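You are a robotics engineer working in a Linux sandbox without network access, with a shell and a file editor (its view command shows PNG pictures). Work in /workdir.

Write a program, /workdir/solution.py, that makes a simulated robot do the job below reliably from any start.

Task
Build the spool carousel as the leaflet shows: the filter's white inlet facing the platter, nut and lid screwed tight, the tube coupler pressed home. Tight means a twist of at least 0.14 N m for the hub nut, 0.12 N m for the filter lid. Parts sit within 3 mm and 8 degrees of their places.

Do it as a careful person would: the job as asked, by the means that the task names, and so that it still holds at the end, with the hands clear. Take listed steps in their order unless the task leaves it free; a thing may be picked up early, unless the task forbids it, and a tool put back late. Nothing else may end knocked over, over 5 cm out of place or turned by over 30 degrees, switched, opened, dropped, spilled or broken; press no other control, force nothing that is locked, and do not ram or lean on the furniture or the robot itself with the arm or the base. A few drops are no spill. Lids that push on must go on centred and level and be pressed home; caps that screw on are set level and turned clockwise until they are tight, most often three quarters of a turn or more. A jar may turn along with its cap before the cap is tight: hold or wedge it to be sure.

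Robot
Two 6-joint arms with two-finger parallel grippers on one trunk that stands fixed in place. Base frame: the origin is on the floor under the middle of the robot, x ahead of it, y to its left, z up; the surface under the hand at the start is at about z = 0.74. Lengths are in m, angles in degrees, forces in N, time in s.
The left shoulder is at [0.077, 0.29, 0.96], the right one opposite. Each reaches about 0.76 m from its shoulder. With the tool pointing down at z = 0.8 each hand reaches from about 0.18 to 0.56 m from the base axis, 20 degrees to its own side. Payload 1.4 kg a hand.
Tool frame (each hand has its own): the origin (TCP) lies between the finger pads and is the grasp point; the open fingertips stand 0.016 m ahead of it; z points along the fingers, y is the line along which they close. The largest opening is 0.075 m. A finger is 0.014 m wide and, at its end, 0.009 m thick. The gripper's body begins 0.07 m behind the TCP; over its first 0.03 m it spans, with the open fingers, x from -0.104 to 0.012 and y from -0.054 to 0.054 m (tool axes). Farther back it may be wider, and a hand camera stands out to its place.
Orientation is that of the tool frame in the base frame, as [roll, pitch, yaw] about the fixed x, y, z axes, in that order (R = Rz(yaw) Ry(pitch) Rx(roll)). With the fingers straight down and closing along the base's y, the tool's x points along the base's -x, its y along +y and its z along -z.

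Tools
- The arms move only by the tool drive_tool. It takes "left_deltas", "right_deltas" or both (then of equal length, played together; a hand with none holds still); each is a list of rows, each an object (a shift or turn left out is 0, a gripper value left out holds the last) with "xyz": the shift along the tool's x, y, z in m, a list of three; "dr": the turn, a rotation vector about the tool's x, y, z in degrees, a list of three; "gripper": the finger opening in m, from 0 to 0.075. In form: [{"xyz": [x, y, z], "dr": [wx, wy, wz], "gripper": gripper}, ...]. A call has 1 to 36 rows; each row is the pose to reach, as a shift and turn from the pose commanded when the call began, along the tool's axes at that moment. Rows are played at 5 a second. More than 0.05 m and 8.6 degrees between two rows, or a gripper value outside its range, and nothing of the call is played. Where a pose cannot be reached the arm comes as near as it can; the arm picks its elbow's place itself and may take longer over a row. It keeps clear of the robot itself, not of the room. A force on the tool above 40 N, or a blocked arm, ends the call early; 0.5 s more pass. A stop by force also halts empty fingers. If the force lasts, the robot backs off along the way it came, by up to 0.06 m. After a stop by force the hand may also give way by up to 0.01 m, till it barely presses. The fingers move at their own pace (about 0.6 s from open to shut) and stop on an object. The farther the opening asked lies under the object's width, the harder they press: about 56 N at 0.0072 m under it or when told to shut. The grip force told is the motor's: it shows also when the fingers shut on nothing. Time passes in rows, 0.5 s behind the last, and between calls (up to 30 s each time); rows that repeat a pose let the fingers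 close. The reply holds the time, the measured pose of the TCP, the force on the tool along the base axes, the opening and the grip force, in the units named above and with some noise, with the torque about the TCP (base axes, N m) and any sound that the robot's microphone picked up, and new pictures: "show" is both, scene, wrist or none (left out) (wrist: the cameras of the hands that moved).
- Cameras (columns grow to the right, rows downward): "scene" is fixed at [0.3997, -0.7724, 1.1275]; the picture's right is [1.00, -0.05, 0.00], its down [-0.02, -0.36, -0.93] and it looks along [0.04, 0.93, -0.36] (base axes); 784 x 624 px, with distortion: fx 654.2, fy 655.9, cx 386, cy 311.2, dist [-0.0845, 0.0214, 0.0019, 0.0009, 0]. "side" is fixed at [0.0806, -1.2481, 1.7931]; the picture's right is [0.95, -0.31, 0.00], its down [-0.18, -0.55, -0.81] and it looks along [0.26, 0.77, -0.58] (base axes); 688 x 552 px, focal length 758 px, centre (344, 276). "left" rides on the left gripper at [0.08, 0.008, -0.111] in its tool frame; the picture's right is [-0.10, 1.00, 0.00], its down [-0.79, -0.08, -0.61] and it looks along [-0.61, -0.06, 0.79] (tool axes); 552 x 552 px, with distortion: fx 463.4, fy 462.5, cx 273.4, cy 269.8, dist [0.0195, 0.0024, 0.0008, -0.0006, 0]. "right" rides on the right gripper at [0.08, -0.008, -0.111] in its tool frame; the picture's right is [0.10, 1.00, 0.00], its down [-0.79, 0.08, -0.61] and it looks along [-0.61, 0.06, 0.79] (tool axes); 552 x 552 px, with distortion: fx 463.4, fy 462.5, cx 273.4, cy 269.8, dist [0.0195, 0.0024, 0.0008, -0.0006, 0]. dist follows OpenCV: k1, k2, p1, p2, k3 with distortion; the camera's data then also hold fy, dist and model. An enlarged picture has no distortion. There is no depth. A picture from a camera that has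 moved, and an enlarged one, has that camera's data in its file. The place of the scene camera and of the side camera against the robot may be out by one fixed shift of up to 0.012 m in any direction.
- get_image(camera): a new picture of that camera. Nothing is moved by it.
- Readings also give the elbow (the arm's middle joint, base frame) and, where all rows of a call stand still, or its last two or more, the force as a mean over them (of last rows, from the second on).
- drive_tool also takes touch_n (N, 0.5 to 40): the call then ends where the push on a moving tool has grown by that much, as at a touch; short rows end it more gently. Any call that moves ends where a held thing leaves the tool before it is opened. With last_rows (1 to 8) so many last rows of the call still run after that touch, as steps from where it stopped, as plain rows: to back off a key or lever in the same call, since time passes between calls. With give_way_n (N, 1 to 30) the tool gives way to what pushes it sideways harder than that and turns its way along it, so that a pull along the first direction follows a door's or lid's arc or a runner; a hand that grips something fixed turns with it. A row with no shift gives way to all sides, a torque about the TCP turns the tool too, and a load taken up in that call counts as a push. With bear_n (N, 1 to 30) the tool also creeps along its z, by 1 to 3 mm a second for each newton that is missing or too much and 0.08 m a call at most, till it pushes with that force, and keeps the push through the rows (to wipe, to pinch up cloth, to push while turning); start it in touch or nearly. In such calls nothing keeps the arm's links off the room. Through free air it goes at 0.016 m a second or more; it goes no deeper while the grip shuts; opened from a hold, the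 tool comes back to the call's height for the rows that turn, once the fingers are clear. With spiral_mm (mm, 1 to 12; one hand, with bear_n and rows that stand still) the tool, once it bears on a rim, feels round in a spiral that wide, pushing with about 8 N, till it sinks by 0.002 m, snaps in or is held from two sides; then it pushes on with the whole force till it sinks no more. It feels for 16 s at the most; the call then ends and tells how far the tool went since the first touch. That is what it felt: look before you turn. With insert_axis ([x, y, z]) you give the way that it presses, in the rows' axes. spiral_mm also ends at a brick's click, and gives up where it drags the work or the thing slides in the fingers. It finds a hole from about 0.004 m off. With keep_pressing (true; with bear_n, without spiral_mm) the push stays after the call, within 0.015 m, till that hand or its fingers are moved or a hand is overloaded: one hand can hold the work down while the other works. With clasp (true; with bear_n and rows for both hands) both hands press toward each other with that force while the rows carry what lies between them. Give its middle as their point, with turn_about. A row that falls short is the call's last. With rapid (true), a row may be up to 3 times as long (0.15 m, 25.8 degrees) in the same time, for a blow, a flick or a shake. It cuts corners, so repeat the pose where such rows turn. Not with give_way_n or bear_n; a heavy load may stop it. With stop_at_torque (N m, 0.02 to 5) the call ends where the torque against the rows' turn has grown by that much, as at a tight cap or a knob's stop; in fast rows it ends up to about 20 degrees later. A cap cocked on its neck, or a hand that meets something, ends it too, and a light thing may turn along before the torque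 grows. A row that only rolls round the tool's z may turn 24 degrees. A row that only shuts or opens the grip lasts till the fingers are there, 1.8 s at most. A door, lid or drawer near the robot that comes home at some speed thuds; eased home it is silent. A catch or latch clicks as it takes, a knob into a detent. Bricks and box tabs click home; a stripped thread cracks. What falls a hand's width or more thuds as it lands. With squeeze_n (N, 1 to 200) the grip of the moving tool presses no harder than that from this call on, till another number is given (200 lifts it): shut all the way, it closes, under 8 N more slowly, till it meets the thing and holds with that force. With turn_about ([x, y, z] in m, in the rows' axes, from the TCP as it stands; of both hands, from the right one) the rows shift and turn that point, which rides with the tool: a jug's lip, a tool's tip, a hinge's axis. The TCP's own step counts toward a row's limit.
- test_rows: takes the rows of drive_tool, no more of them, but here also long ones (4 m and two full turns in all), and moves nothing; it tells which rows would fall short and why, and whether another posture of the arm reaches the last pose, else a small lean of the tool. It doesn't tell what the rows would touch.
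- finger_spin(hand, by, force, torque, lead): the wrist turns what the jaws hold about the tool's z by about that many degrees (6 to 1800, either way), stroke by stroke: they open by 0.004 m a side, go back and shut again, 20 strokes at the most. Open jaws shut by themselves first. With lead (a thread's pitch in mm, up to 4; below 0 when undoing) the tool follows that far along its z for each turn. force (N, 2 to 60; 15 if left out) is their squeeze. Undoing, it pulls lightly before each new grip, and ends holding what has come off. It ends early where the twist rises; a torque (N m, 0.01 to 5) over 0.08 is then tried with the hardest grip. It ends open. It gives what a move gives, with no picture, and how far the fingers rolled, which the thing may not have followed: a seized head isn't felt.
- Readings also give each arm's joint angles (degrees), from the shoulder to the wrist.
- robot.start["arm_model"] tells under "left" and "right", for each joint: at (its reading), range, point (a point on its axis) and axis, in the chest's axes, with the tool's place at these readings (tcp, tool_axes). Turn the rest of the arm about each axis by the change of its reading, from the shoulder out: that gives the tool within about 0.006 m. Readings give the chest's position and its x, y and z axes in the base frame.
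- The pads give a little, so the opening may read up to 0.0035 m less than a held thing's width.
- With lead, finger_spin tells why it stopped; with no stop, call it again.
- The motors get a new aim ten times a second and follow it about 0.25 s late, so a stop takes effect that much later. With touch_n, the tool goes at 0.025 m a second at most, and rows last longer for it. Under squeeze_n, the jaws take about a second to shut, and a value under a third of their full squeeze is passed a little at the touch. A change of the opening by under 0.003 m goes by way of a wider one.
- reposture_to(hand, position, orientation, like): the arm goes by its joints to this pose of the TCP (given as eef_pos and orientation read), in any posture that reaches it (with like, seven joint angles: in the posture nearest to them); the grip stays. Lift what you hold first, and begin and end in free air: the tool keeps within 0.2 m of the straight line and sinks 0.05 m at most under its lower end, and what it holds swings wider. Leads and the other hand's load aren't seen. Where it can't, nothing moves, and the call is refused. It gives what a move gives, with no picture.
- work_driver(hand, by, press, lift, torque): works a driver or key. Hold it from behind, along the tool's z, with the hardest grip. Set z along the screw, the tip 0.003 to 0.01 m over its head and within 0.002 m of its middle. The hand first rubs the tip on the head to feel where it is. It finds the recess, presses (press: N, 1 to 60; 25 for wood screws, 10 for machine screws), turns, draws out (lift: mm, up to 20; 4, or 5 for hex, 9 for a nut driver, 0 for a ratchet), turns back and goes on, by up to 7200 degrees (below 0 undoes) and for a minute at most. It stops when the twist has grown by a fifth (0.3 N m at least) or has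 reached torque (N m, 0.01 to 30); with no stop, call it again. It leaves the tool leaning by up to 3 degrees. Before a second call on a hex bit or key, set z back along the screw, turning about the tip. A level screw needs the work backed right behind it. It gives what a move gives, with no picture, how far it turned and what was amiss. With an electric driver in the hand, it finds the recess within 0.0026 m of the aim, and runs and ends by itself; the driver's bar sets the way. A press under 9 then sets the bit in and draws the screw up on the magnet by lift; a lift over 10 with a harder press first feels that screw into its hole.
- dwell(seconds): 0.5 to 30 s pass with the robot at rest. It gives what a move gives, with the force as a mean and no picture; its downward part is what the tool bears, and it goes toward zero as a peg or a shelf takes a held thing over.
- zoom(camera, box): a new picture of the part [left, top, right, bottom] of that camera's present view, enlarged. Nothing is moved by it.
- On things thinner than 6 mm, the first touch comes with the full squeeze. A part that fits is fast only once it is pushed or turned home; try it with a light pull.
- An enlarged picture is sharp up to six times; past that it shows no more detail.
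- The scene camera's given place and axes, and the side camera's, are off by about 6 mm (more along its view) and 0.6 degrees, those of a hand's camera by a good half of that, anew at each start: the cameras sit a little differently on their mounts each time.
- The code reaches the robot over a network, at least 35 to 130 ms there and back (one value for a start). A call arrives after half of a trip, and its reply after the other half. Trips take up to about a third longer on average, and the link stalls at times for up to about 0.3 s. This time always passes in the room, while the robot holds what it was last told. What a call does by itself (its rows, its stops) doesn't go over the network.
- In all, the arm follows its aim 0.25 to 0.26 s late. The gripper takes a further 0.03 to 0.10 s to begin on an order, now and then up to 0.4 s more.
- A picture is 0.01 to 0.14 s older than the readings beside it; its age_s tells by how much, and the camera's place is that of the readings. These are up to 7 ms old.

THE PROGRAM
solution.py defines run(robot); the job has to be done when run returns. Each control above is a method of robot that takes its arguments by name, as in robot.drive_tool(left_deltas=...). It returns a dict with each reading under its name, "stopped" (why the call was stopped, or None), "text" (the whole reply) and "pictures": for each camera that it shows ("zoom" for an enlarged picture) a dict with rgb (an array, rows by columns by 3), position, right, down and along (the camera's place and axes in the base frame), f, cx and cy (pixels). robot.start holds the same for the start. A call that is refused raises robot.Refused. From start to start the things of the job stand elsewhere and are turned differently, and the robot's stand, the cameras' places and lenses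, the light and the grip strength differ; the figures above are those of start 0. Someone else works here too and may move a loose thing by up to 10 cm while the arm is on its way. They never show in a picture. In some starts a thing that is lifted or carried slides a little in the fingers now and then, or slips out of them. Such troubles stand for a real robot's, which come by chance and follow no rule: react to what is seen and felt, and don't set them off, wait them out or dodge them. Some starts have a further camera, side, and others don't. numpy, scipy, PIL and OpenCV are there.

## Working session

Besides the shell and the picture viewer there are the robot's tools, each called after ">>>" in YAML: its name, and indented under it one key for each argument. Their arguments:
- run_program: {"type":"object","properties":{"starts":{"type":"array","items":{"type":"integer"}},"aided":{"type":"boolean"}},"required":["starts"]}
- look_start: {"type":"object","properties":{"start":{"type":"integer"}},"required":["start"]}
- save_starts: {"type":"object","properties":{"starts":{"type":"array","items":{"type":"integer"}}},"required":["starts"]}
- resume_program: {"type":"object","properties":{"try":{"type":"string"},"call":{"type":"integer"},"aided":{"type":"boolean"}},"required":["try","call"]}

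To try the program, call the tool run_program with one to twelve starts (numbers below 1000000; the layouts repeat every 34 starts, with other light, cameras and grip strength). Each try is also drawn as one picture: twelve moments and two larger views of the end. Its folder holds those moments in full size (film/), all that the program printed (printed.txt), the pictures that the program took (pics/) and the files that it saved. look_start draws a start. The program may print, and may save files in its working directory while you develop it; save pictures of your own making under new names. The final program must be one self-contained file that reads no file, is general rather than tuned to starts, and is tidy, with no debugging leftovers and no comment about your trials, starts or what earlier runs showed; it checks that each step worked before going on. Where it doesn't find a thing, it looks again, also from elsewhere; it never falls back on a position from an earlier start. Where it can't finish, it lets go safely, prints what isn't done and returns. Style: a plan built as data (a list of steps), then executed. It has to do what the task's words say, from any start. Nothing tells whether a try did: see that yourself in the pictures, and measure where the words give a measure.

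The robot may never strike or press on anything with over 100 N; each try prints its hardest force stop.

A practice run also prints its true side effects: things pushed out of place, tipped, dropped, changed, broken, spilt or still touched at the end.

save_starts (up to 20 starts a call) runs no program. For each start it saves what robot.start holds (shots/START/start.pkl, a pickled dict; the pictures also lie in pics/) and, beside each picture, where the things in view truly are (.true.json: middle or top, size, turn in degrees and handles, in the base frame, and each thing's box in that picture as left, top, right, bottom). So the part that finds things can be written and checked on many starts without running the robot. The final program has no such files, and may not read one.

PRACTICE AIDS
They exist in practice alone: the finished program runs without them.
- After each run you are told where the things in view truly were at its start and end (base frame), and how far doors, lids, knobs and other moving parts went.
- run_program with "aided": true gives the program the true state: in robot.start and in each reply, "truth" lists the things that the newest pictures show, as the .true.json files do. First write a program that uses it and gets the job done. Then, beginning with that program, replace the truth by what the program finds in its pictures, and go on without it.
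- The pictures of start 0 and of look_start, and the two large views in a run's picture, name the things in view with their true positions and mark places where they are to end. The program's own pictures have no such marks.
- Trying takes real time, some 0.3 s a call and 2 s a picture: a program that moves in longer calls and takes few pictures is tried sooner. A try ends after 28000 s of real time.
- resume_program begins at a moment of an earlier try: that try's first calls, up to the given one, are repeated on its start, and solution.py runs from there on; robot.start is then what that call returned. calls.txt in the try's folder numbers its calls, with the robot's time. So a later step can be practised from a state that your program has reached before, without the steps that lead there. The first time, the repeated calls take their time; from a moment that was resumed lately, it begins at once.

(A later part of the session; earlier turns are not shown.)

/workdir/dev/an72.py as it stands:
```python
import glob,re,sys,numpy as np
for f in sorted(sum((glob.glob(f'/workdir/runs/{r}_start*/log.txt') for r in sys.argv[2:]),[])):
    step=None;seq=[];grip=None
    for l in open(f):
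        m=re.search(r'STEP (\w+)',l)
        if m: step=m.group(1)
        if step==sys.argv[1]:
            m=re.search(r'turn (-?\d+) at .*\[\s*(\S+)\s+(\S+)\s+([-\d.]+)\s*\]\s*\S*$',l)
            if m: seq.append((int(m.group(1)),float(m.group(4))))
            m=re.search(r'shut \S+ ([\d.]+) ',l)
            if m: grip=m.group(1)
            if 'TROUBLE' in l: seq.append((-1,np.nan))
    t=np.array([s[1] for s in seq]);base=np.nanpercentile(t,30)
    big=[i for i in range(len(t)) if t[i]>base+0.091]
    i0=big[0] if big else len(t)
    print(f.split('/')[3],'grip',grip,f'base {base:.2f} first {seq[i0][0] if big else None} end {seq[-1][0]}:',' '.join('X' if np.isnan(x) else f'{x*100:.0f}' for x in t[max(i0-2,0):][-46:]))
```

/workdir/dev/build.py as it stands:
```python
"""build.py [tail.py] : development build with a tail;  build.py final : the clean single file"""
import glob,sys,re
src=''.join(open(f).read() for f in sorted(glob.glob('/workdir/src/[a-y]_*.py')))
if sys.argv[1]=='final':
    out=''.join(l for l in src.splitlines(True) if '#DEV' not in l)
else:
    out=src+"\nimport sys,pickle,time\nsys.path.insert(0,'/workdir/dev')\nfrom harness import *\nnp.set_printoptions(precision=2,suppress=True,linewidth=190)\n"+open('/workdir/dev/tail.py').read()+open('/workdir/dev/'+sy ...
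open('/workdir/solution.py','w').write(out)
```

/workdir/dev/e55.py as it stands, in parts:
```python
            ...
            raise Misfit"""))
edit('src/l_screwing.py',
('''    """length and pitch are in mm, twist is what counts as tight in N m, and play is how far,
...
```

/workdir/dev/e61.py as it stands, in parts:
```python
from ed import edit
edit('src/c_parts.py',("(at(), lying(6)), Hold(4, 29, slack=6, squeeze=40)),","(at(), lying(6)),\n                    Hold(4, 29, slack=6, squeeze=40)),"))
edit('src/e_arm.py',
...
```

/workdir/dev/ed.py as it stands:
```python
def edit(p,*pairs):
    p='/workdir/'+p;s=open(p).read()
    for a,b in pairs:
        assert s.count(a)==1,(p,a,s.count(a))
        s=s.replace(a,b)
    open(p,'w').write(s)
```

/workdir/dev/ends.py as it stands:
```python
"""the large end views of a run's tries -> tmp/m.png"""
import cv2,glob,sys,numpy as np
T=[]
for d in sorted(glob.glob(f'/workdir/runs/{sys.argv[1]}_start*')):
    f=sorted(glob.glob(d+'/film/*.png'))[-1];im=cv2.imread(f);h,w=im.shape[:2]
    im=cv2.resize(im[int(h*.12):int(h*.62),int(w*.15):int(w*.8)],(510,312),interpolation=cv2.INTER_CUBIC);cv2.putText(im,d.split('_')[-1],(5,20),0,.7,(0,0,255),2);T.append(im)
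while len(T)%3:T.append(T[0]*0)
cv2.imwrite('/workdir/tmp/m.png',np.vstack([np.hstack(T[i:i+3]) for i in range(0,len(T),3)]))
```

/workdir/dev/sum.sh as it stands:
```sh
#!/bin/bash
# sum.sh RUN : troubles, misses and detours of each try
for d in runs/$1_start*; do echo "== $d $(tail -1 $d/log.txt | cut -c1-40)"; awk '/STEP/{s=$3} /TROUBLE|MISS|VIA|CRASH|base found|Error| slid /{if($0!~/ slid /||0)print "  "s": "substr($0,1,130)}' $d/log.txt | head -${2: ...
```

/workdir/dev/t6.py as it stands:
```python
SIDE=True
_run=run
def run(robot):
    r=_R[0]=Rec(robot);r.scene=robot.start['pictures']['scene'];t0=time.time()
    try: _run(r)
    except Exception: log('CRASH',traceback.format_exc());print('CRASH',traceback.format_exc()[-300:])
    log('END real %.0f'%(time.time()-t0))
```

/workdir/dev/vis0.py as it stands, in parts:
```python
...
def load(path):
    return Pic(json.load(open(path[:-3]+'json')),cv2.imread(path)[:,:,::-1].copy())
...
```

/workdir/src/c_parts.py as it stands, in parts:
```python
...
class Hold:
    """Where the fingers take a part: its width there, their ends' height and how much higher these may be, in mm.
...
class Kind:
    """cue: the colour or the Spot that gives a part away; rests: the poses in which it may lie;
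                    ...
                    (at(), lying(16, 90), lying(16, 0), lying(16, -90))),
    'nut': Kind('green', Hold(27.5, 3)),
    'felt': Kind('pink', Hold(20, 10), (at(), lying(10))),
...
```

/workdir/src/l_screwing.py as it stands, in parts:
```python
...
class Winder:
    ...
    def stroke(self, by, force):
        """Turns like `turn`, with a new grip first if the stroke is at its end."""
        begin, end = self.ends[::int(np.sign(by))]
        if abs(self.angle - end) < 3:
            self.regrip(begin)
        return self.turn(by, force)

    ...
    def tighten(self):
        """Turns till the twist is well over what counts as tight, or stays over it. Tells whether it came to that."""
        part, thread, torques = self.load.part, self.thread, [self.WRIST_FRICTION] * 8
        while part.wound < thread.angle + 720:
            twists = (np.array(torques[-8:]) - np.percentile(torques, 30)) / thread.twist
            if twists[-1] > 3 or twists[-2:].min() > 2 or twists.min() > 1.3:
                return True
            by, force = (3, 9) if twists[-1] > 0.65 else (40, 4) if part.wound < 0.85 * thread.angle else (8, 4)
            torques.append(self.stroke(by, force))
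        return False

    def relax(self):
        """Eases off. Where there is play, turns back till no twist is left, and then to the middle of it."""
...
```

```bash
cd /workdir && awk '$2>560 && $2<1750 {printf "%s:%s:%s ", $1, int($2), substr($4,1,1)}' runs/036_start34/calls.txt | fold -w 200 | head -40; ls runs/036_start34/pics | grep png | tr '\n' ' ' | fold -w 200 | tail -14
```

```text
300:560:z 301:562:d 302:563:d 303:565:d 304:566:d 305:572:d 306:572:z 307:574:d 308:574:g 309:574:z 310:577:d 311:578:d 312:579:d 313:580:d 314:580:z 315:582:d 316:584:d 317:585:d 318:587:d 319:587:g 
320:587:z 321:590:d 322:591:d 323:592:d 324:594:d 325:595:d 326:597:d 327:599:d 328:600:d 329:608:d 330:609:d 331:610:d 332:611:d 333:613:d 334:615:d 335:617:d 336:619:d 337:620:d 338:622:d 339:623:d 
340:631:d 341:632:d 342:633:d 343:635:d 344:637:d 345:639:d 346:640:d 347:642:d 348:644:d 349:646:d 350:647:d 351:655:d 352:655:d 353:656:d 354:658:d 355:660:d 356:662:d 357:664:d 358:665:d 359:667:d 
360:669:d 361:670:d 362:678:d 363:679:d 364:680:d 365:681:d 366:684:d 367:685:d 368:687:d 369:689:d 370:691:d 371:692:d 372:693:d 373:701:d 374:702:d 375:703:d 376:705:d 377:707:d 378:709:d 379:710:d 
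380:712:d 381:714:d 382:716:d 383:717:d 384:725:d 385:725:d 386:726:d 387:728:d 388:730:d 389:732:d 390:734:d 391:735:d 392:737:d 393:739:d 394:740:d 395:748:d 396:749:d 397:749:d 398:751:d 399:753:d 
400:755:d 401:757:d 402:759:d 403:760:d 404:762:d 405:763:d 406:771:d 407:772:d 408:773:d 409:774:d 410:776:d 411:777:d 412:779:d 413:781:d 414:783:d 415:785:d 416:787:d 417:788:d 418:790:d 419:791:d 
420:799:d 421:800:d 422:801:d 423:803:d 424:805:d 425:807:d 426:808:d 427:809:d 428:809:d 429:810:d 430:811:d 431:812:d 432:813:d 433:814:d 434:815:d 435:816:d 436:817:d 437:818:d 438:819:d 439:820:d 
440:821:d 441:822:d 442:823:d 443:824:d 444:832:d 445:833:d 446:834:d 447:835:d 448:836:d 449:837:d 450:838:d 451:839:d 452:840:d 453:841:d 454:842:d 455:843:d 456:844:d 457:845:d 458:846:d 459:847:d 
460:848:d 461:849:d 462:850:d 463:851:d 464:852:d 465:853:d 466:854:d 467:855:d 468:855:d 469:856:d 470:857:d 471:858:d 472:859:d 473:860:d 474:861:d 475:862:d 476:863:d 477:864:d 478:865:d 479:866:d 
480:867:d 481:868:d 482:869:d 483:870:d 484:871:d 485:873:d 486:874:d 487:876:d 488:877:d 489:878:d 490:880:d 491:881:d 492:883:d 493:884:d 494:886:d 495:886:z 496:892:d 497:892:r 498:896:d 499:896:z 
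500:899:d 501:901:d 502:901:z 503:903:d 504:904:d 505:905:d 506:906:d 507:908:d 508:908:d 509:909:d 510:910:d 511:911:d 512:912:d 513:913:d 514:914:d 515:915:d 516:916:d 517:917:d 518:918:d 519:919:d 
520:920:d 521:921:d 522:922:d 523:923:d 524:924:d 525:925:d 526:926:d 527:927:d 528:927:d 529:928:d 530:929:d 531:930:d 532:931:d 533:932:d 534:933:d 535:934:d 536:935:d 537:936:d 538:937:d 539:945:d 
540:946:d 541:947:d 542:948:d 543:949:d 544:951:d 545:952:d 546:953:d 547:954:d 548:955:d 549:956:d 550:957:d 551:958:d 552:959:d 553:960:d 554:961:d 555:962:d 556:963:d 557:964:d 558:965:d 559:966:d 
560:967:d 561:968:d 562:969:d 563:969:d 564:970:d 565:971:d 566:972:d 567:973:d 568:974:d 569:975:d 570:976:d 571:977:d 572:978:d 573:979:d 574:980:d 575:981:d 576:982:d 577:983:d 578:984:d 579:985:d 
580:986:d 581:987:d 582:995:d 583:995:d 584:996:d 585:998:d 586:999:d 587:1001:d 588:1002:d 589:1002:d 590:1003:d 591:1004:d 592:1005:d 593:1006:d 594:1007:d 595:1008:d 596:1009:d 597:1010:d 598:1011:
d 599:1012:d 600:1013:d 601:1014:d 602:1015:d 603:1016:d 604:1017:d 605:1018:d 606:1019:d 607:1020:d 608:1021:d 609:1022:d 610:1022:d 611:1023:d 612:1024:d 613:1025:d 614:1026:d 615:1034:d 616:1035:d 
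617:1036:d 618:1038:d 619:1039:d 620:1040:d 621:1042:d 622:1043:d 623:1044:d 624:1044:d 625:1045:d 626:1046:d 627:1047:d 628:1048:d 629:1049:d 630:1050:d 631:1051:d 632:1052:d 633:1053:d 634:1054:d 63
5:1055:d 636:1056:d 637:1057:d 638:1058:d 639:1059:d 640:1060:d 641:1061:d 642:1062:d 643:1063:d 644:1063:d 645:1064:d 646:1065:d 647:1066:d 648:1067:d 649:1068:d 650:1070:d 651:1072:d 652:1074:d 653:
1076:d 654:1077:d 655:1079:d 656:1080:d 657:1088:d 658:1089:d 659:1090:d 660:1092:d 661:1094:d 662:1095:d 663:1097:d 664:1099:d 665:1101:d 666:1103:d 667:1104:d 668:1112:d 669:1112:d 670:1113:d 671:11
15:d 672:1117:d 673:1119:d 674:1120:d 675:1122:d 676:1124:d 677:1126:d 678:1127:d 679:1135:d 680:1136:d 681:1136:d 682:1138:d 683:1140:d 684:1142:d 685:1144:d 686:1146:d 687:1147:d 688:1149:d 689:1150
:d 690:1158:d 691:1159:d 692:1160:d 693:1162:d 694:1164:d 695:1166:d 696:1168:d 697:1169:d 698:1171:d 699:1173:d 700:1174:d 701:1182:d 702:1183:d 703:1184:d 704:1185:d 705:1187:d 706:1189:d 707:1191:d
 708:1193:d 709:1195:d 710:1196:d 711:1197:d 712:1205:d 713:1206:d 714:1207:d 715:1209:d 716:1211:d 717:1212:d 718:1214:d 719:1216:d 720:1218:d 721:1220:d 722:1221:d 723:1228:d 724:1229:d 725:1230:d 7
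26:1232:d 727:1234:d 728:1236:d 729:1237:d 730:1239:d 731:1241:d 732:1243:d 733:1244:d 734:1252:d 735:1252:d 736:1253:d 737:1255:d 738:1257:d 739:1259:d 740:1261:d 741:1262:d 742:1264:d 743:1266:d 744
:1267:d 745:1275:d 746:1276:d 747:1277:d 748:1278:d 749:1280:d 750:1282:d 751:1284:d 752:1286:d 753:1287:d 754:1289:d 755:1290:d 756:1298:d 757:1299:d 758:1300:d 759:1302:d 760:1304:d 761:1305:d 762:1
307:d 763:1309:d 764:1311:d 765:1312:d 766:1316:d 767:1316:z 768:1317:d 769:1317:g 770:1318:z 771:1320:d 772:1321:d 773:1322:d 774:1324:d 775:1326:d 776:1328:d 777:1329:d 778:1331:d 779:1332:d 780:134
0:d 781:1341:d 782:1342:d 783:1343:d 784:1345:d 785:1347:d 786:1349:d 787:1351:d 788:1352:d 789:1354:d 790:1355:d 791:1363:d 792:1364:d 793:1365:d 794:1367:d 795:1369:d 796:1370:d 797:1372:d 798:1374:
d 799:1376:d 800:1377:d 801:1379:d 802:1386:d 803:1387:d 804:1388:d 805:1390:d 806:1392:d 807:1394:d 808:1395:d 809:1397:d 810:1399:d 811:1401:d 812:1402:d 813:1410:d 814:1410:d 815:1411:d 816:1413:d 
817:1415:d 818:1417:d 819:1419:d 820:1420:d 821:1422:d 822:1424:d 823:1425:d 824:1433:d 825:1434:d 826:1435:d 827:1437:d 828:1439:d 829:1440:d 830:1442:d 831:1444:d 832:1446:d 833:1447:d 834:1448:d 83
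5:1456:d 836:1457:d 837:1458:d 838:1460:d 839:1462:d 840:1463:d 841:1465:d 842:1467:d 843:1469:d 844:1471:d 845:1472:d 846:1479:d 847:1480:d 848:1481:d 849:1483:d 850:1485:d 851:1487:d 852:1489:d 853:
1491:d 854:1492:d 855:1494:d 856:1495:d 857:1503:d 858:1504:d 859:1505:d 860:1506:d 861:1509:d 862:1510:d 863:1512:d 864:1514:d 865:1516:d 866:1518:d 867:1519:d 868:1527:d 869:1527:d 870:1528:d 871:15
30:d 872:1532:d 873:1534:d 874:1535:d 875:1536:d 876:1537:d 877:1538:d 878:1539:d 879:1540:d 880:1541:d 881:1541:d 882:1542:d 883:1544:d 884:1545:d 885:1546:d 886:1547:d 887:1548:d 888:1548:d 889:1549
:d 890:1550:d 891:1552:d 892:1559:d 893:1560:d 894:1561:d 895:1563:d 896:1564:d 897:1565:d 898:1566:d 899:1567:d 900:1568:d 901:1569:d 902:1570:d 903:1571:d 904:1572:d 905:1573:d 906:1574:d 907:1574:d
 908:1575:d 909:1576:d 910:1577:d 911:1578:d 912:1579:d 913:1580:d 914:1581:d 915:1582:d 916:1583:d 917:1584:d 918:1585:d 919:1586:d 920:1587:d 921:1588:d 922:1589:d 923:1590:d 924:1591:d 925:1593:d 9
26:1593:z 927:1596:d 928:1596:z 929:1603:d 930:1604:d 931:1604:z 932:1609:d 933:1611:d 934:1612:d 935:1614:d 936:1618:d 937:1618:z 938:1620:d 939:1620:g 940:1620:z 941:1623:d 942:1624:d 943:1625:d 944
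:1626:d 945:1627:d 946:1628:d 947:1629:d 948:1631:d 949:1631:z 950:1638:d 951:1638:r 952:1643:d 953:1643:z 954:1652:d 955:1653:d 956:1653:z 957:1663:d 958:1665:d 959:1667:d 960:1671:d 961:1671:z 962:1
674:d 963:1675:d 964:1675:g 965:1676:z 966:1680:d 967:1681:d 968:1682:d 969:1683:d 970:1684:d 971:1685:d 972:1686:d 973:1688:d 974:1688:z 975:1698:d 976:1698:z 977:1701:d 978:1703:d 979:1703:z 980:170
4:d 981:1706:d 982:1708:d 983:1713:d 984:1713:z 985:1715:d 986:1715:g 987:1715:z 988:1718:d 989:1719:d 990:1720:d 991:1722:d 992:1722:z 993:1728:d 994:1728:z 995:1731:d 996:1732:d 997:1732:z 998:1734:
d 999:1736:d 1000:1738:d 1001:1742:d 1002:1742:z 1003:1744:d 1004:1744:g 1005:1745:z 1006:1747:d 1007:1748:d 1008:1749:d eft.png 049_left.png 050_left.png 051_left.png 053_left.png 054_left.png 056_left.png 057_left.png 059_zoom.png 062_zoom.png 067_left.png 068_zoom.png 070_left.png 071_zoom.png 077_left.png 078_zoom.p
ng 079_left.png 081_zoom.png 084_zoom.png 090_left.png 091_zoom.png 092_zoom.png 094_left.png 095_zoom.png 096_zoom.png 1000_zoom.png 1008_left.png 1009_zoom.png 100_left.png 1012_right.png 1013_zoom.
png 1016_zoom.png 101_zoom.png 1020_right.png 1021_zoom.png 1024_right.png 1025_zoom.png 102_zoom.png 1033_right.png 1035_zoom.png 1036_right.png 1037_zoom.png 1040_zoom.png 1044_right.png 1045_zoom.p
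ng 1047_right.png 1048_zoom.png 1052_right.png 1053_zoom.png 1054_right.png 1055_zoom.png 1058_zoom.png 1062_right.png 1063_zoom.png 1065_right.png 1066_zoom.png 106_right.png 107_zoom.png 110_zoom.pn
g 1130_right.png 1131_zoom.png 1132_right.png 1133_zoom.png 1134_right.png 1135_zoom.png 1138_zoom.png 1143_right.png 1144_zoom.png 1148_right.png 1149_right.png 1150_zoom.png 1153_zoom.png 1157_right
.png 1158_zoom.png 115_right.png 1160_right.png 1161_zoom.png 1169_right.png 116_zoom.png 1170_zoom.png 117_zoom.png 120_right.png 121_zoom.png 122_zoom.png 125_right.png 126_zoom.png 127_zoom.png 128
_right.png 130_zoom.png 133_zoom.png 137_right.png 139_zoom.png 140_zoom.png 143_right.png 144_zoom.png 145_zoom.png 148_right.png 149_zoom.png 150_zoom.png 151_right.png 153_zoom.png 156_zoom.png 161
_right.png 163_zoom.png 164_zoom.png 166_right.png 167_zoom.png 168_zoom.png 171_right.png 172_zoom.png 173_zoom.png 174_right.png 176_zoom.png 179_zoom.png 188_right.png 189_zoom.png 190_zoom.png 192
_right.png 193_zoom.png 194_zoom.png 197_right.png 198_zoom.png 199_zoom.png 203_left.png 204_zoom.png 207_zoom.png 216_left.png 217_zoom.png 218_zoom.png 220_left.png 221_zoom.png 222_zoom.png 225_le
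ft.png 226_zoom.png 227_zoom.png 230_left.png 231_zoom.png 234_zoom.png 238_left.png 240_zoom.png 245_left.png 246_zoom.png 250_left.png 251_zoom.png 254_right.png 256_zoom.png 259_zoom.png 265_right.
png 266_zoom.png 267_zoom.png 270_right.png 271_zoom.png 272_zoom.png 277_right.png 278_zoom.png 281_left.png 282_zoom.png 285_zoom.png 290_left.png 291_zoom.png 294_left.png 295_zoom.png 299_left.png
 300_zoom.png 301_left.png 302_zoom.png 305_zoom.png 314_left.png 315_zoom.png 317_left.png 318_zoom.png 320_left.png 321_zoom.png 328_left.png 329_zoom.png 332_left.png 333_zoom.png 336_right.png 337
_zoom.png 340_zoom.png 345_right.png 347_zoom.png 349_right.png 350_zoom.png 354_right.png 355_zoom.png 360_right.png 361_zoom.png 540_right.png 542_right.png 543_zoom.png 547_left.png 548_zoom.png 55
1_zoom.png 821_left.png 822_left.png 823_zoom.png 825_left.png 826_zoom.png 984_left.png 985_zoom.png 986_left.png 987_zoom.png 991_zoom.png 996_left.png 997_zoom.png 999_left.png 
```

```bash
cd /workdir && cat > dev/e65.py <<'EOF'
from ed import edit
edit('src/l_screwing.py',
('''            twists = (np.array(torques[-8:]) - np.percentile(torques, 30)) / thread.twist
            if twists[-1] > 3 or twists[-2:].min() > 2 or twists.min() > 1.3:
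''','''            twists = (np.array(torques[-24:]) - min(np.percentile(torques, 30), 2 * self.WRIST_FRICTION)) / thread.twist
            if twists[-1] > 3 or twists[-2:].min() > 2 or twists[-8:].min() > 1.3 or (twists > 1.3).sum() >= 10:
'''))
edit('src/c_parts.py',("'nut': Kind('green', Hold(27.5, 3)),","'nut': Kind('green', Hold(27.5, 3, squeeze=40)),"))
EOF
cd dev && cat ed.py && cd .. && PYTHONPATH=$PYTHONPATH:dev python3 dev/e65.py && grep -n "twists" src/l_screwing.py
```

```text
def edit(p,*pairs):
    p='/workdir/'+p;s=open(p).read()
    for a,b in pairs:
        assert s.count(a)==1,(p,a,s.count(a))
        s=s.replace(a,b)
    open(p,'w').write(s)
84:            twists = (np.array(torques[-24:]) - min(np.percentile(torques, 30), 2 * self.WRIST_FRICTION)) / thread.twist
85:            if twists[-1] > 3 or twists[-2:].min() > 2 or twists[-8:].min() > 1.3 or (twists > 1.3).sum() >= 10:
87:            by, force = (3, 9) if twists[-1] > 0.65 else (40, 4) if part.wound < 0.85 * thread.angle else (8, 4)
```

```bash
cd /workdir && cat > dev/e66.py <<'EOF'
from ed import edit
edit('src/l_screwing.py',
('''        """Turns till the twist is well over what counts as tight, or stays over it. Tells whether it came to that."""
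        part, thread, torques = self.load.part, self.thread, [self.WRIST_FRICTION] * 8
''','''        """Turns till the twist is well over what counts as tight, or keeps coming out over it. Tells whether it came to that.

        The twist is the torque beyond what the long strokes take while the thread runs freely.
        """
        part, thread, idle, torques = self.load.part, self.thread, [self.WRIST_FRICTION] * 8, [0.0]
'''),
('''            twists = (np.array(torques[-24:]) - min(np.percentile(torques, 30), 2 * self.WRIST_FRICTION)) / thread.twist
            if twists[-1] > 3 or twists[-2:].min() > 2 or twists[-8:].min() > 1.3 or (twists > 1.3).sum() >= 10:
''','''            twists = (np.array(torques[-24:]) - np.median(idle)) / thread.twist
            if twists[-1] > 3 or twists[-2:].min() > 2 or (twists > 1.3).sum() >= 10:
'''),
('''            torques.append(self.stroke(by, force))
''','''            torques.append(self.stroke(by, force))
            if by == 40:
                idle.append(torques[-1])
'''))
EOF
PYTHONPATH=$PYTHONPATH:dev python3 dev/e66.py && sed -n 78,98p src/l_screwing.py && cp -r src old/src_040 && python3 dev/build.py t6.py
```

```text
            raise Trouble(f'the fingers did not get hold of the {load.part.kind} again')

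    def tighten(self):
        """Turns till the twist is well over what counts as tight, or keeps coming out over it. Tells whether it came to that.

        The twist is the torque beyond what the long strokes take while the thread runs freely.
        """
        part, thread, idle, torques = self.load.part, self.thread, [self.WRIST_FRICTION] * 8, [0.0]
        while part.wound < thread.angle + 720:
            twists = (np.array(torques[-24:]) - np.median(idle)) / thread.twist
            if twists[-1] > 3 or twists[-2:].min() > 2 or (twists > 1.3).sum() >= 10:
                return True
            by, force = (3, 9) if twists[-1] > 0.65 else (40, 4) if part.wound < 0.85 * thread.angle else (8, 4)
            torques.append(self.stroke(by, force))
            if by == 40:
                idle.append(torques[-1])
        return False

    def relax(self):
        """Eases off. Where there is play, turns back till no twist is left, and then to the middle of it."""
        for _ in range(8 if self.thread.play else 0):
```

>>> run_program:
  starts: [103,104,105,106,107,108,109,110]

```text
start 103: the program ran to its end; ended at 1226 s after 632 calls; force stops 0; side effects: none; picture: runs/040_start103/film.png
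truly, at the start (base frame, m): carousel base middle [0.365, 0.031, 0.773], turned -90.0 degrees; ball cage middle [0.318, 0.277, 0.749], turned -93.0 degrees; steel ball middle [0.44, 0.388, 0.749], turned 142.0 degrees; steel ball middle [0.306, 0.181, 0.749], turned 73.0 degrees; steel ball middle [0.469, -0.22, 0.749], turned -113.0 degrees; steel ball middle [0.578, -0.182, 0.749], turned -98.0 degrees; steel ball middle [0.606, 0.067, 0.749], turned 75.0 degrees; steel ball middle [0.608, 0.018, 0.749], turned 165.0 degrees; spool platter middle [0.678, 0.261, 0.753], turned -11.0 degrees; ball bearing middle [0.557, 0.2, 0.759], turned -90.0 degrees; hub adapter middle [0.381, -0.236, 0.751], turned -44.0 degrees; brass washer middle [0.557, 0.145, 0.757], turned -90.0 degrees; filter post middle [0.557, 0.085, 0.786], turned -90.0 degrees; filter housing middle [0.368, -0.313, 0.759], turned -59.0 degrees; felt wiper middle [0.255, 0.03, 0.749], turned 117.0 degrees; hub nut middle [0.243, -0.192, 0.746], turned 163.0 degrees
truly, at the end (base frame, m): carousel base middle [0.365, 0.031, 0.773], turned -90.0 degrees; ball cage middle [0.365, 0.065, 0.755], turned -130.0 degrees; steel ball middle [0.392, 0.097, 0.755], turned 132.0 degrees; steel ball middle [0.407, 0.057, 0.755], turned 67.0 degrees; steel ball middle [0.351, 0.104, 0.755], turned 21.0 degrees; steel ball middle [0.323, 0.072, 0.755], turned 10.0 degrees; steel ball middle [0.379, 0.026, 0.755], turned 56.0 degrees; steel ball middle [0.338, 0.033, 0.755], turned 127.0 degrees; spool platter middle [0.365, 0.065, 0.778], turned -41.0 degrees; ball bearing middle [0.365, 0.065, 0.787], turned 1.0 degrees; hub adapter middle [0.364, 0.065, 0.78], turned -78.0 degrees; brass washer middle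 [0.365, 0.065, 0.792], turned -7.0 degrees; filter post middle [0.365, -0.055, 0.786], turned 180.0 degrees; filter housing middle [0.365, -0.051, 0.831], turned -91.0 degrees; felt wiper middle [0.365, -0.055, 0.839], turned 98.0 degrees; hub nut middle [0.365, 0.065, 0.8], turned 165.0 degrees
The carousel is built.

start 104: the program ran to its end; ended at 1303 s after 680 calls; force stops 0; side effects: none; picture: runs/040_start104/film.png
truly, at the start (base frame, m): carousel base middle [0.377, 0.077, 0.773], turned 82.0 degrees; ball cage middle [0.372, 0.34, 0.749], turned -39.0 degrees; steel ball middle [0.614, -0.151, 0.749], turned -17.0 degrees; steel ball middle [0.622, -0.04, 0.749], turned -178.0 degrees; steel ball middle [0.61, 0.027, 0.749], turned -131.0 degrees; steel ball middle [0.446, -0.107, 0.749], turned -146.0 degrees; steel ball middle [0.337, -0.197, 0.749], turned 171.0 degrees; steel ball middle [0.492, 0.268, 0.749], turned -156.0 degrees; spool platter middle [0.627, 0.353, 0.753], turned -115.0 degrees; ball bearing middle [0.561, 0.141, 0.759], turned -92.0 degrees; hub adapter middle [0.315, -0.092, 0.751], turned -83.0 degrees; brass washer middle [0.559, 0.086, 0.757], turned -92.0 degrees; filter post middle [0.558, 0.026, 0.786], turned -92.0 degrees; filter housing middle [0.543, -0.166, 0.759], turned 65.0 degrees; felt wiper middle [0.621, -0.097, 0.749], turned -173.0 degrees; hub nut middle [0.264, -0.161, 0.746], turned -149.0 degrees
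truly, at the end (base frame, m): carousel base middle [0.377, 0.077, 0.773], turned 82.0 degrees; ball cage middle [0.373, 0.043, 0.755], turned -88.0 degrees; steel ball middle [0.335, 0.063, 0.755], turned 71.0 degrees; steel ball middle [0.338, 0.021, 0.755], turned -56.0 degrees; steel ball middle [0.375, 0.0, 0.755], turned -168.0 degrees; steel ball middle [0.408, 0.066, 0.755], turned -102.0 degrees; steel ball middle [0.371, 0.086, 0.755], turned -67.0 degrees; steel ball middle [0.409, 0.024, 0.755], turned -177.0 degrees; spool platter middle [0.373, 0.043, 0.778], turned -119.0 degrees; ball bearing middle [0.372, 0.043, 0.787], turned 53.0 degrees; hub adapter middle [0.372, 0.043, 0.78], turned -71.0 degrees; brass washer middle [0.372, 0.043, 0.792], turned 78.0 degrees; filter post middle [0.389, 0.162, 0.786], turned -98.0 degrees; filter housing middle [0.388, 0.158, 0.831], turned 81.0 degrees; felt wiper middle [0.389, 0.162, 0.839], turned -113.0 degrees; hub nut middle [0.372, 0.043, 0.8], turned -120.0 degrees
The carousel is built.

start 105: the program ran to its end; ended at 1165 s after 623 calls; force stops 0; side effects: none; picture: runs/040_start105/film.png
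truly, at the start (base frame, m): carousel base middle [0.368, 0.1, 0.773], turned -87.0 degrees; ball cage middle [0.292, 0.416, 0.749], turned -137.0 degrees; steel ball middle [0.528, 0.087, 0.755], turned -41.0 degrees; steel ball middle [0.55, -0.024, 0.749], turned 157.0 degrees; steel ball middle [0.444, -0.17, 0.749], turned 165.0 degrees; steel ball middle [0.419, -0.04, 0.749], turned -122.0 degrees; steel ball middle [0.259, -0.107, 0.749], turned -74.0 degrees; steel ball middle [0.482, 0.074, 0.755], turned -147.0 degrees; spool platter middle [0.47, 0.466, 0.753], turned -9.0 degrees; ball bearing middle [0.55, 0.264, 0.759], turned -90.0 degrees; hub adapter middle [0.425, -0.108, 0.751], turned 90.0 degrees; brass washer middle [0.55, 0.209, 0.757], turned -90.0 degrees; filter post middle [0.55, 0.149, 0.786], turned -90.0 degrees; filter housing middle [0.318, -0.157, 0.759], turned 33.0 degrees; felt wiper middle [0.355, -0.094, 0.749], turned -8.0 degrees; hub nut middle [0.577, -0.109, 0.746], turned 1.0 degrees
truly, at the end (base frame, m): carousel base middle [0.368, 0.099, 0.773], turned -87.0 degrees; ball cage middle [0.366, 0.133, 0.755], turned 174.0 degrees; steel ball middle [0.342, 0.099, 0.755], turned -113.0 degrees; steel ball middle [0.384, 0.095, 0.755], turned 155.0 degrees; steel ball middle [0.324, 0.139, 0.755], turned -46.0 degrees; steel ball middle [0.391, 0.167, 0.755], turned -84.0 degrees; steel ball middle [0.408, 0.129, 0.755], turned -34.0 degrees; steel ball middle [0.349, 0.172, 0.755], turned -110.0 degrees; spool platter middle [0.366, 0.134, 0.778], turned -61.0 degrees; ball bearing middle [0.366, 0.133, 0.787], turned 159.0 degrees; hub adapter middle [0.365, 0.133, 0.78], turned 83.0 degrees; brass washer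 middle [0.366, 0.133, 0.792], turned 160.0 degrees; filter post middle [0.372, 0.013, 0.786], turned -178.0 degrees; filter housing middle [0.372, 0.018, 0.831], turned -87.0 degrees; felt wiper middle [0.372, 0.014, 0.839], turned 20.0 degrees; hub nut middle [0.366, 0.133, 0.8], turned 75.0 degrees
The carousel is built.

start 106: the program ran to its end; ended at 1147 s after 618 calls; force stops 0; side effects: none; picture: runs/040_start106/film.png
truly, at the start (base frame, m): carousel base middle [0.38, 0.143, 0.773], turned -98.0 degrees; ball cage middle [0.329, 0.423, 0.749], turned 175.0 degrees; steel ball middle [0.629, 0.427, 0.749], turned -87.0 degrees; steel ball middle [0.553, 0.077, 0.755], turned -102.0 degrees; steel ball middle [0.568, -0.024, 0.749], turned -14.0 degrees; steel ball middle [0.639, -0.125, 0.749], turned -85.0 degrees; steel ball middle [0.298, 0.309, 0.749], turned 121.0 degrees; steel ball middle [0.423, -0.226, 0.749], turned 47.0 degrees; spool platter middle [0.487, 0.427, 0.753], turned -86.0 degrees; ball bearing middle [0.567, 0.281, 0.759], turned -82.0 degrees; hub adapter middle [0.318, -0.066, 0.751], turned -93.0 degrees; brass washer middle [0.575, 0.226, 0.757], turned -82.0 degrees; filter post middle [0.584, 0.167, 0.786], turned -82.0 degrees; filter housing middle [0.447, -0.04, 0.759], turned 42.0 degrees; felt wiper middle [0.312, -0.217, 0.749], turned 38.0 degrees; hub nut middle [0.476, -0.108, 0.746], turned 46.0 degrees
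truly, at the end (base frame, m): carousel base middle [0.38, 0.143, 0.773], turned -98.0 degrees; ball cage middle [0.384, 0.177, 0.755], turned 102.0 degrees; steel ball middle [0.376, 0.218, 0.755], turned -42.0 degrees; steel ball middle [0.416, 0.205, 0.755], turned -53.0 degrees; steel ball middle [0.345, 0.191, 0.755], turned -5.0 degrees; steel ball middle [0.392, 0.136, 0.755], turned -29.0 degrees; steel ball middle [0.424, 0.163, 0.755], turned 99.0 degrees; steel ball middle [0.352, 0.149, 0.755], turned -152.0 degrees; spool platter middle [0.384, 0.177, 0.778], turned -117.0 degrees; ball bearing middle [0.384, 0.177, 0.787], turned 180.0 degrees; hub adapter middle [0.384, 0.177, 0.78], turned -89.0 degrees; brass washer middle [0.384, 0.177, 0.792], turned 149.0 degrees; filter post middle [0.368, 0.058, 0.786], turned -98.0 degrees; filter housing middle [0.369, 0.062, 0.831], turned -99.0 degrees; hub nut middle [0.384, 0.177, 0.8], turned 111.0 degrees; filter lid middle [0.368, 0.058, 0.851], turned 172.0 degrees
The carousel is built.

start 107: the program ran to its end; ended at 1160 s after 594 calls; force stops 0; side effects: none; picture: runs/040_start107/film.png
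truly, at the start (base frame, m): carousel base middle [0.362, 0.113, 0.773], turned 102.0 degrees; ball cage middle [0.354, 0.417, 0.749], turned -83.0 degrees; steel ball middle [0.353, 0.28, 0.749], turned 17.0 degrees; steel ball middle [0.629, 0.352, 0.749], turned -136.0 degrees; steel ball middle [0.541, -0.044, 0.749], turned -83.0 degrees; steel ball middle [0.469, 0.275, 0.749], turned -25.0 degrees; steel ball middle [0.388, -0.113, 0.749], turned -81.0 degrees; steel ball middle [0.519, -0.102, 0.749], turned 36.0 degrees; spool platter middle [0.5, 0.414, 0.753], turned -86.0 degrees; ball bearing middle [0.566, 0.255, 0.759], turned -90.0 degrees; hub adapter middle [0.302, -0.229, 0.751], turned 111.0 degrees; brass washer middle [0.566, 0.2, 0.757], turned -90.0 degrees; filter post middle [0.566, 0.14, 0.786], turned -90.0 degrees; filter housing middle [0.363, -0.055, 0.759], turned -163.0 degrees; felt wiper middle [0.309, -0.036, 0.749], turned 132.0 degrees; hub nut middle [0.541, -0.167, 0.746], turned -64.0 degrees
truly, at the end (base frame, m): carousel base middle [0.362, 0.113, 0.773], turned 102.0 degrees; ball cage middle [0.37, 0.079, 0.755], turned -160.0 degrees; steel ball middle [0.41, 0.094, 0.755], turned 12.0 degrees; steel ball middle [0.362, 0.039, 0.755], turned 154.0 degrees; steel ball middle [0.33, 0.065, 0.755], turned 42.0 degrees; steel ball middle [0.402, 0.052, 0.755], turned -41.0 degrees; steel ball middle [0.377, 0.12, 0.755], turned 2.0 degrees; steel ball middle [0.338, 0.105, 0.755], turned 170.0 degrees; spool platter middle [0.369, 0.079, 0.778], turned -95.0 degrees; ball bearing middle [0.369, 0.079, 0.787], turned 121.0 degrees; hub adapter middle [0.369, 0.079, 0.78], turned 30.0 degrees; brass washer middle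 [0.37, 0.079, 0.792], turned -178.0 degrees; filter post middle [0.344, 0.197, 0.786], turned 102.0 degrees; filter housing middle [0.345, 0.193, 0.831], turned 100.0 degrees; felt wiper middle [0.344, 0.197, 0.839], turned 167.0 degrees; hub nut middle [0.369, 0.079, 0.8], turned 13.0 degrees
The carousel is built.

start 108: the program ran to its end; ended at 1203 s after 619 calls; force stops 0; side effects: none; picture: runs/040_start108/film.png
truly, at the start (base frame, m): carousel base middle [0.302, 0.104, 0.773], turned -87.0 degrees; ball cage middle [0.278, 0.32, 0.749], turned 50.0 degrees; steel ball middle [0.586, 0.136, 0.749], turned -106.0 degrees; steel ball middle [0.511, -0.093, 0.749], turned -176.0 degrees; steel ball middle [0.551, 0.325, 0.749], turned -159.0 degrees; steel ball middle [0.565, -0.046, 0.749], turned 6.0 degrees; steel ball middle [0.386, -0.045, 0.749], turned 131.0 degrees; steel ball middle [0.238, -0.101, 0.749], turned 143.0 degrees; spool platter middle [0.442, 0.347, 0.753], turned -95.0 degrees; ball bearing middle [0.505, 0.201, 0.759], turned -92.0 degrees; hub adapter middle [0.581, -0.129, 0.751], turned -37.0 degrees; brass washer middle [0.503, 0.146, 0.757], turned -92.0 degrees; filter post middle [0.501, 0.086, 0.786], turned -92.0 degrees; filter housing middle [0.405, -0.102, 0.759], turned -64.0 degrees; felt wiper middle [0.327, -0.054, 0.749], turned 91.0 degrees; hub nut middle [0.417, -0.189, 0.746], turned -135.0 degrees
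truly, at the end (base frame, m): carousel base middle [0.302, 0.104, 0.773], turned -87.0 degrees; ball cage middle [0.301, 0.138, 0.755], turned 11.0 degrees; steel ball middle [0.26, 0.13, 0.755], turned 150.0 degrees; steel ball middle [0.286, 0.098, 0.755], turned 106.0 degrees; steel ball middle [0.273, 0.17, 0.755], turned -79.0 degrees; steel ball middle [0.328, 0.107, 0.755], turned -69.0 degrees; steel ball middle [0.314, 0.178, 0.755], turned -139.0 degrees; steel ball middle [0.342, 0.145, 0.755], turned -158.0 degrees; spool platter middle [0.301, 0.138, 0.778], turned -140.0 degrees; ball bearing middle [0.301, 0.138, 0.787], turned -111.0 degrees; hub adapter middle [0.3, 0.138, 0.78], turned 11.0 degrees; brass washer middle [0.3, 0.138, 0.792], turned 162.0 degrees; filter post middle [0.306, 0.018, 0.786], turned -178.0 degrees; filter housing middle [0.306, 0.022, 0.831], turned -87.0 degrees; felt wiper middle [0.306, 0.018, 0.839], turned 79.0 degrees; hub nut middle [0.301, 0.138, 0.8], turned -33.0 degrees
The carousel is built.

start 109: the program ran to its end; ended at 1190 s after 630 calls; force stops 0; side effects: none; picture: runs/040_start109/film.png
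truly, at the start (base frame, m): carousel base middle [0.311, 0.026, 0.773], turned -83.0 degrees; ball cage middle [0.297, 0.376, 0.749], turned -113.0 degrees; steel ball middle [0.586, 0.131, 0.749], turned -24.0 degrees; steel ball middle [0.574, -0.046, 0.749], turned -71.0 degrees; steel ball middle [0.571, 0.071, 0.749], turned 22.0 degrees; steel ball middle [0.357, -0.225, 0.749], turned -150.0 degrees; steel ball middle [0.433, -0.231, 0.749], turned 146.0 degrees; steel ball middle [0.424, -0.019, 0.749], turned -170.0 degrees; spool platter middle [0.486, 0.322, 0.753], turned 48.0 degrees; ball bearing middle [0.516, 0.155, 0.759], turned -90.0 degrees; hub adapter middle [0.244, -0.136, 0.751], turned -87.0 degrees; brass washer middle [0.516, 0.1, 0.757], turned -90.0 degrees; filter post middle [0.516, 0.04, 0.786], turned -90.0 degrees; filter housing middle [0.433, -0.285, 0.759], turned 140.0 degrees; felt wiper middle [0.356, 0.26, 0.75], turned 179.0 degrees; hub nut middle [0.333, -0.143, 0.746], turned 178.0 degrees
truly, at the end (base frame, m): carousel base middle [0.311, 0.027, 0.773], turned -83.0 degrees; ball cage middle [0.306, 0.06, 0.755], turned -172.0 degrees; steel ball middle [0.264, 0.054, 0.755], turned -113.0 degrees; steel ball middle [0.279, 0.093, 0.755], turned 3.0 degrees; steel ball middle [0.291, 0.022, 0.755], turned -146.0 degrees; steel ball middle [0.332, 0.028, 0.755], turned 175.0 degrees; steel ball middle [0.321, 0.099, 0.755], turned -179.0 degrees; steel ball middle [0.348, 0.066, 0.755], turned -167.0 degrees; spool platter middle [0.306, 0.06, 0.778], turned -1.0 degrees; ball bearing middle [0.306, 0.06, 0.787], turned -119.0 degrees; hub adapter middle [0.306, 0.06, 0.78], turned -39.0 degrees; brass washer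 middle [0.306, 0.06, 0.792], turned 160.0 degrees; filter post middle [0.322, -0.059, 0.786], turned -173.0 degrees; filter housing middle [0.321, -0.055, 0.831], turned -82.0 degrees; felt wiper middle [0.322, -0.059, 0.839], turned -100.0 degrees; hub nut middle [0.306, 0.06, 0.8], turned -110.0 degrees
The carousel is built.

start 110: the program ran to its end; ended at 1287 s after 660 calls; force stops 0; side effects: none; picture: runs/040_start110/film.png
truly, at the start (base frame, m): carousel base middle [0.357, 0.153, 0.773], turned -110.0 degrees; ball cage middle [0.32, 0.443, 0.749], turned 171.0 degrees; steel ball middle [0.565, 0.317, 0.749], turned 95.0 degrees; steel ball middle [0.601, 0.102, 0.755], turned -33.0 degrees; steel ball middle [0.436, -0.103, 0.749], turned 64.0 degrees; steel ball middle [0.497, -0.08, 0.749], turned 19.0 degrees; steel ball middle [0.575, 0.029, 0.755], turned 66.0 degrees; steel ball middle [0.571, -0.173, 0.749], turned 36.0 degrees; spool platter middle [0.572, 0.446, 0.753], turned -66.0 degrees; ball bearing middle [0.581, 0.249, 0.759], turned -89.0 degrees; hub adapter middle [0.296, -0.157, 0.751], turned 154.0 degrees; brass washer middle [0.582, 0.194, 0.757], turned -89.0 degrees; filter post middle [0.584, 0.134, 0.786], turned -89.0 degrees; filter housing middle [0.345, -0.032, 0.759], turned 149.0 degrees; felt wiper middle [0.503, -0.178, 0.749], turned 31.0 degrees; hub nut middle [0.6, -0.05, 0.746], turned 62.0 degrees
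truly, at the end (base frame, m): carousel base middle [0.358, 0.153, 0.773], turned -110.0 degrees; ball cage middle [0.369, 0.186, 0.755], turned 100.0 degrees; steel ball middle [0.408, 0.171, 0.755], turned 75.0 degrees; steel ball middle [0.377, 0.144, 0.755], turned -4.0 degrees; steel ball middle [0.4, 0.213, 0.755], turned 113.0 degrees; steel ball middle [0.361, 0.227, 0.755], turned 124.0 degrees; steel ball middle [0.33, 0.2, 0.755], turned 75.0 degrees; steel ball middle [0.337, 0.158, 0.755], turned -166.0 degrees; spool platter middle [0.369, 0.185, 0.778], turned -47.0 degrees; ball bearing middle [0.369, 0.185, 0.787], turned 62.0 degrees; hub adapter middle [0.369, 0.186, 0.78], turned 105.0 degrees; brass washer middle [0.369, 0.185, 0.792], turned -47.0 degrees; filter post middle [0.328, 0.072, 0.786], turned -110.0 degrees; filter housing middle [0.33, 0.076, 0.831], turned -109.0 degrees; felt wiper middle [0.328, 0.072, 0.839], turned 73.0 degrees; hub nut middle [0.369, 0.185, 0.8], turned 135.0 degrees
The carousel is built.
```

```bash
cd /workdir && export OMP_NUM_THREADS=1 && dev/sum.sh 040 ; python3 dev/an72.py nut 040; python3 dev/an72.py lid 040; grep -h -c snap runs/040_start*/log.txt | tr '\n' ' '; python3 dev/ends.py 040
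```

```text
== runs/040_start103 [632] END real 1908
  ball: [175] post left 7.01 at 552 84 821 yaw -3 pitch 20 VIA [0.38 0.3 ]
== runs/040_start104 [680] END real 1993
  ball: [175] post left 7.69 at 551 25 821 yaw -4 pitch 30 VIA [0.46 0.28]
  bearing: [258] TROUBLE the fingers did not get hold of the bearing
  felt: [520] felt right 5.66 at 611 -98 767 yaw 15 pitch 30 VIA [ 0.32 -0.08]
== runs/040_start105 [623] END real 1784
== runs/040_start106 [618] END real 1800
  ball: [170] ball right 4.95 at 632 -126 758 yaw 17 pitch 35 VIA [0.3 0. ]
  nut: [307]   MISS
== runs/040_start107 [594] END real 1783
== runs/040_start108 [619] END real 1828
  nut: [292]   MISS
== runs/040_start109 [630] END real 1854
  washer: [283]   MISS
== runs/040_start110 [660] END real 1963
  ball: [179] post left 10.71 at 591 137 821 yaw 16 pitch 30 VIA [0.4  0.36]
  ball: [195] ball left 6.02 at 610 115 764 yaw -69 pitch 40 VIA [0.3  0.02]
  nut: [324] nut right 3.38 at 608 -50 759 yaw 28 pitch 35 VIA [0.3  0.02]
  nut: [329] TROUBLE the nut was not where it had been seen
  nut: [349]   MISS
1 1 1 1 1 1 1 1 
numpy/lib/_nanfunctions_impl.py:1616: RuntimeWarning: Mean of empty slice
  return np.nanmean(a, axis, out=out, keepdims=keepdims)
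Traceback (most recent call last):
  File "/workdir/dev/an72.py", line 16, in <module>
    print(f.split('/')[3],'grip',grip,f'base {base:.2f} first {seq[i0][0] if big else None} end {seq[-1][0]}:',' '.join('X' if np.isnan(x) else f'{x*100:.0f}' for x in t[max(i0-2,0):][-46:]))
                                                                                                 ~~~^^^^
IndexError: list index out of range
numpy/lib/_nanfunctions_impl.py:1616: RuntimeWarning: Mean of empty slice
  return np.nanmean(a, axis, out=out, keepdims=keepdims)
Traceback (most recent call last):
  File "/workdir/dev/an72.py", line 16, in <module>
    print(f.split('/')[3],'grip',grip,f'base {base:.2f} first {seq[i0][0] if big else None} end {seq[-1][0]}:',' '.join('X' if np.isnan(x) else f'{x*100:.0f}' for x in t[max(i0-2,0):][-46:]))
                                                                                                 ~~~^^^^
IndexError: list index out of range
```

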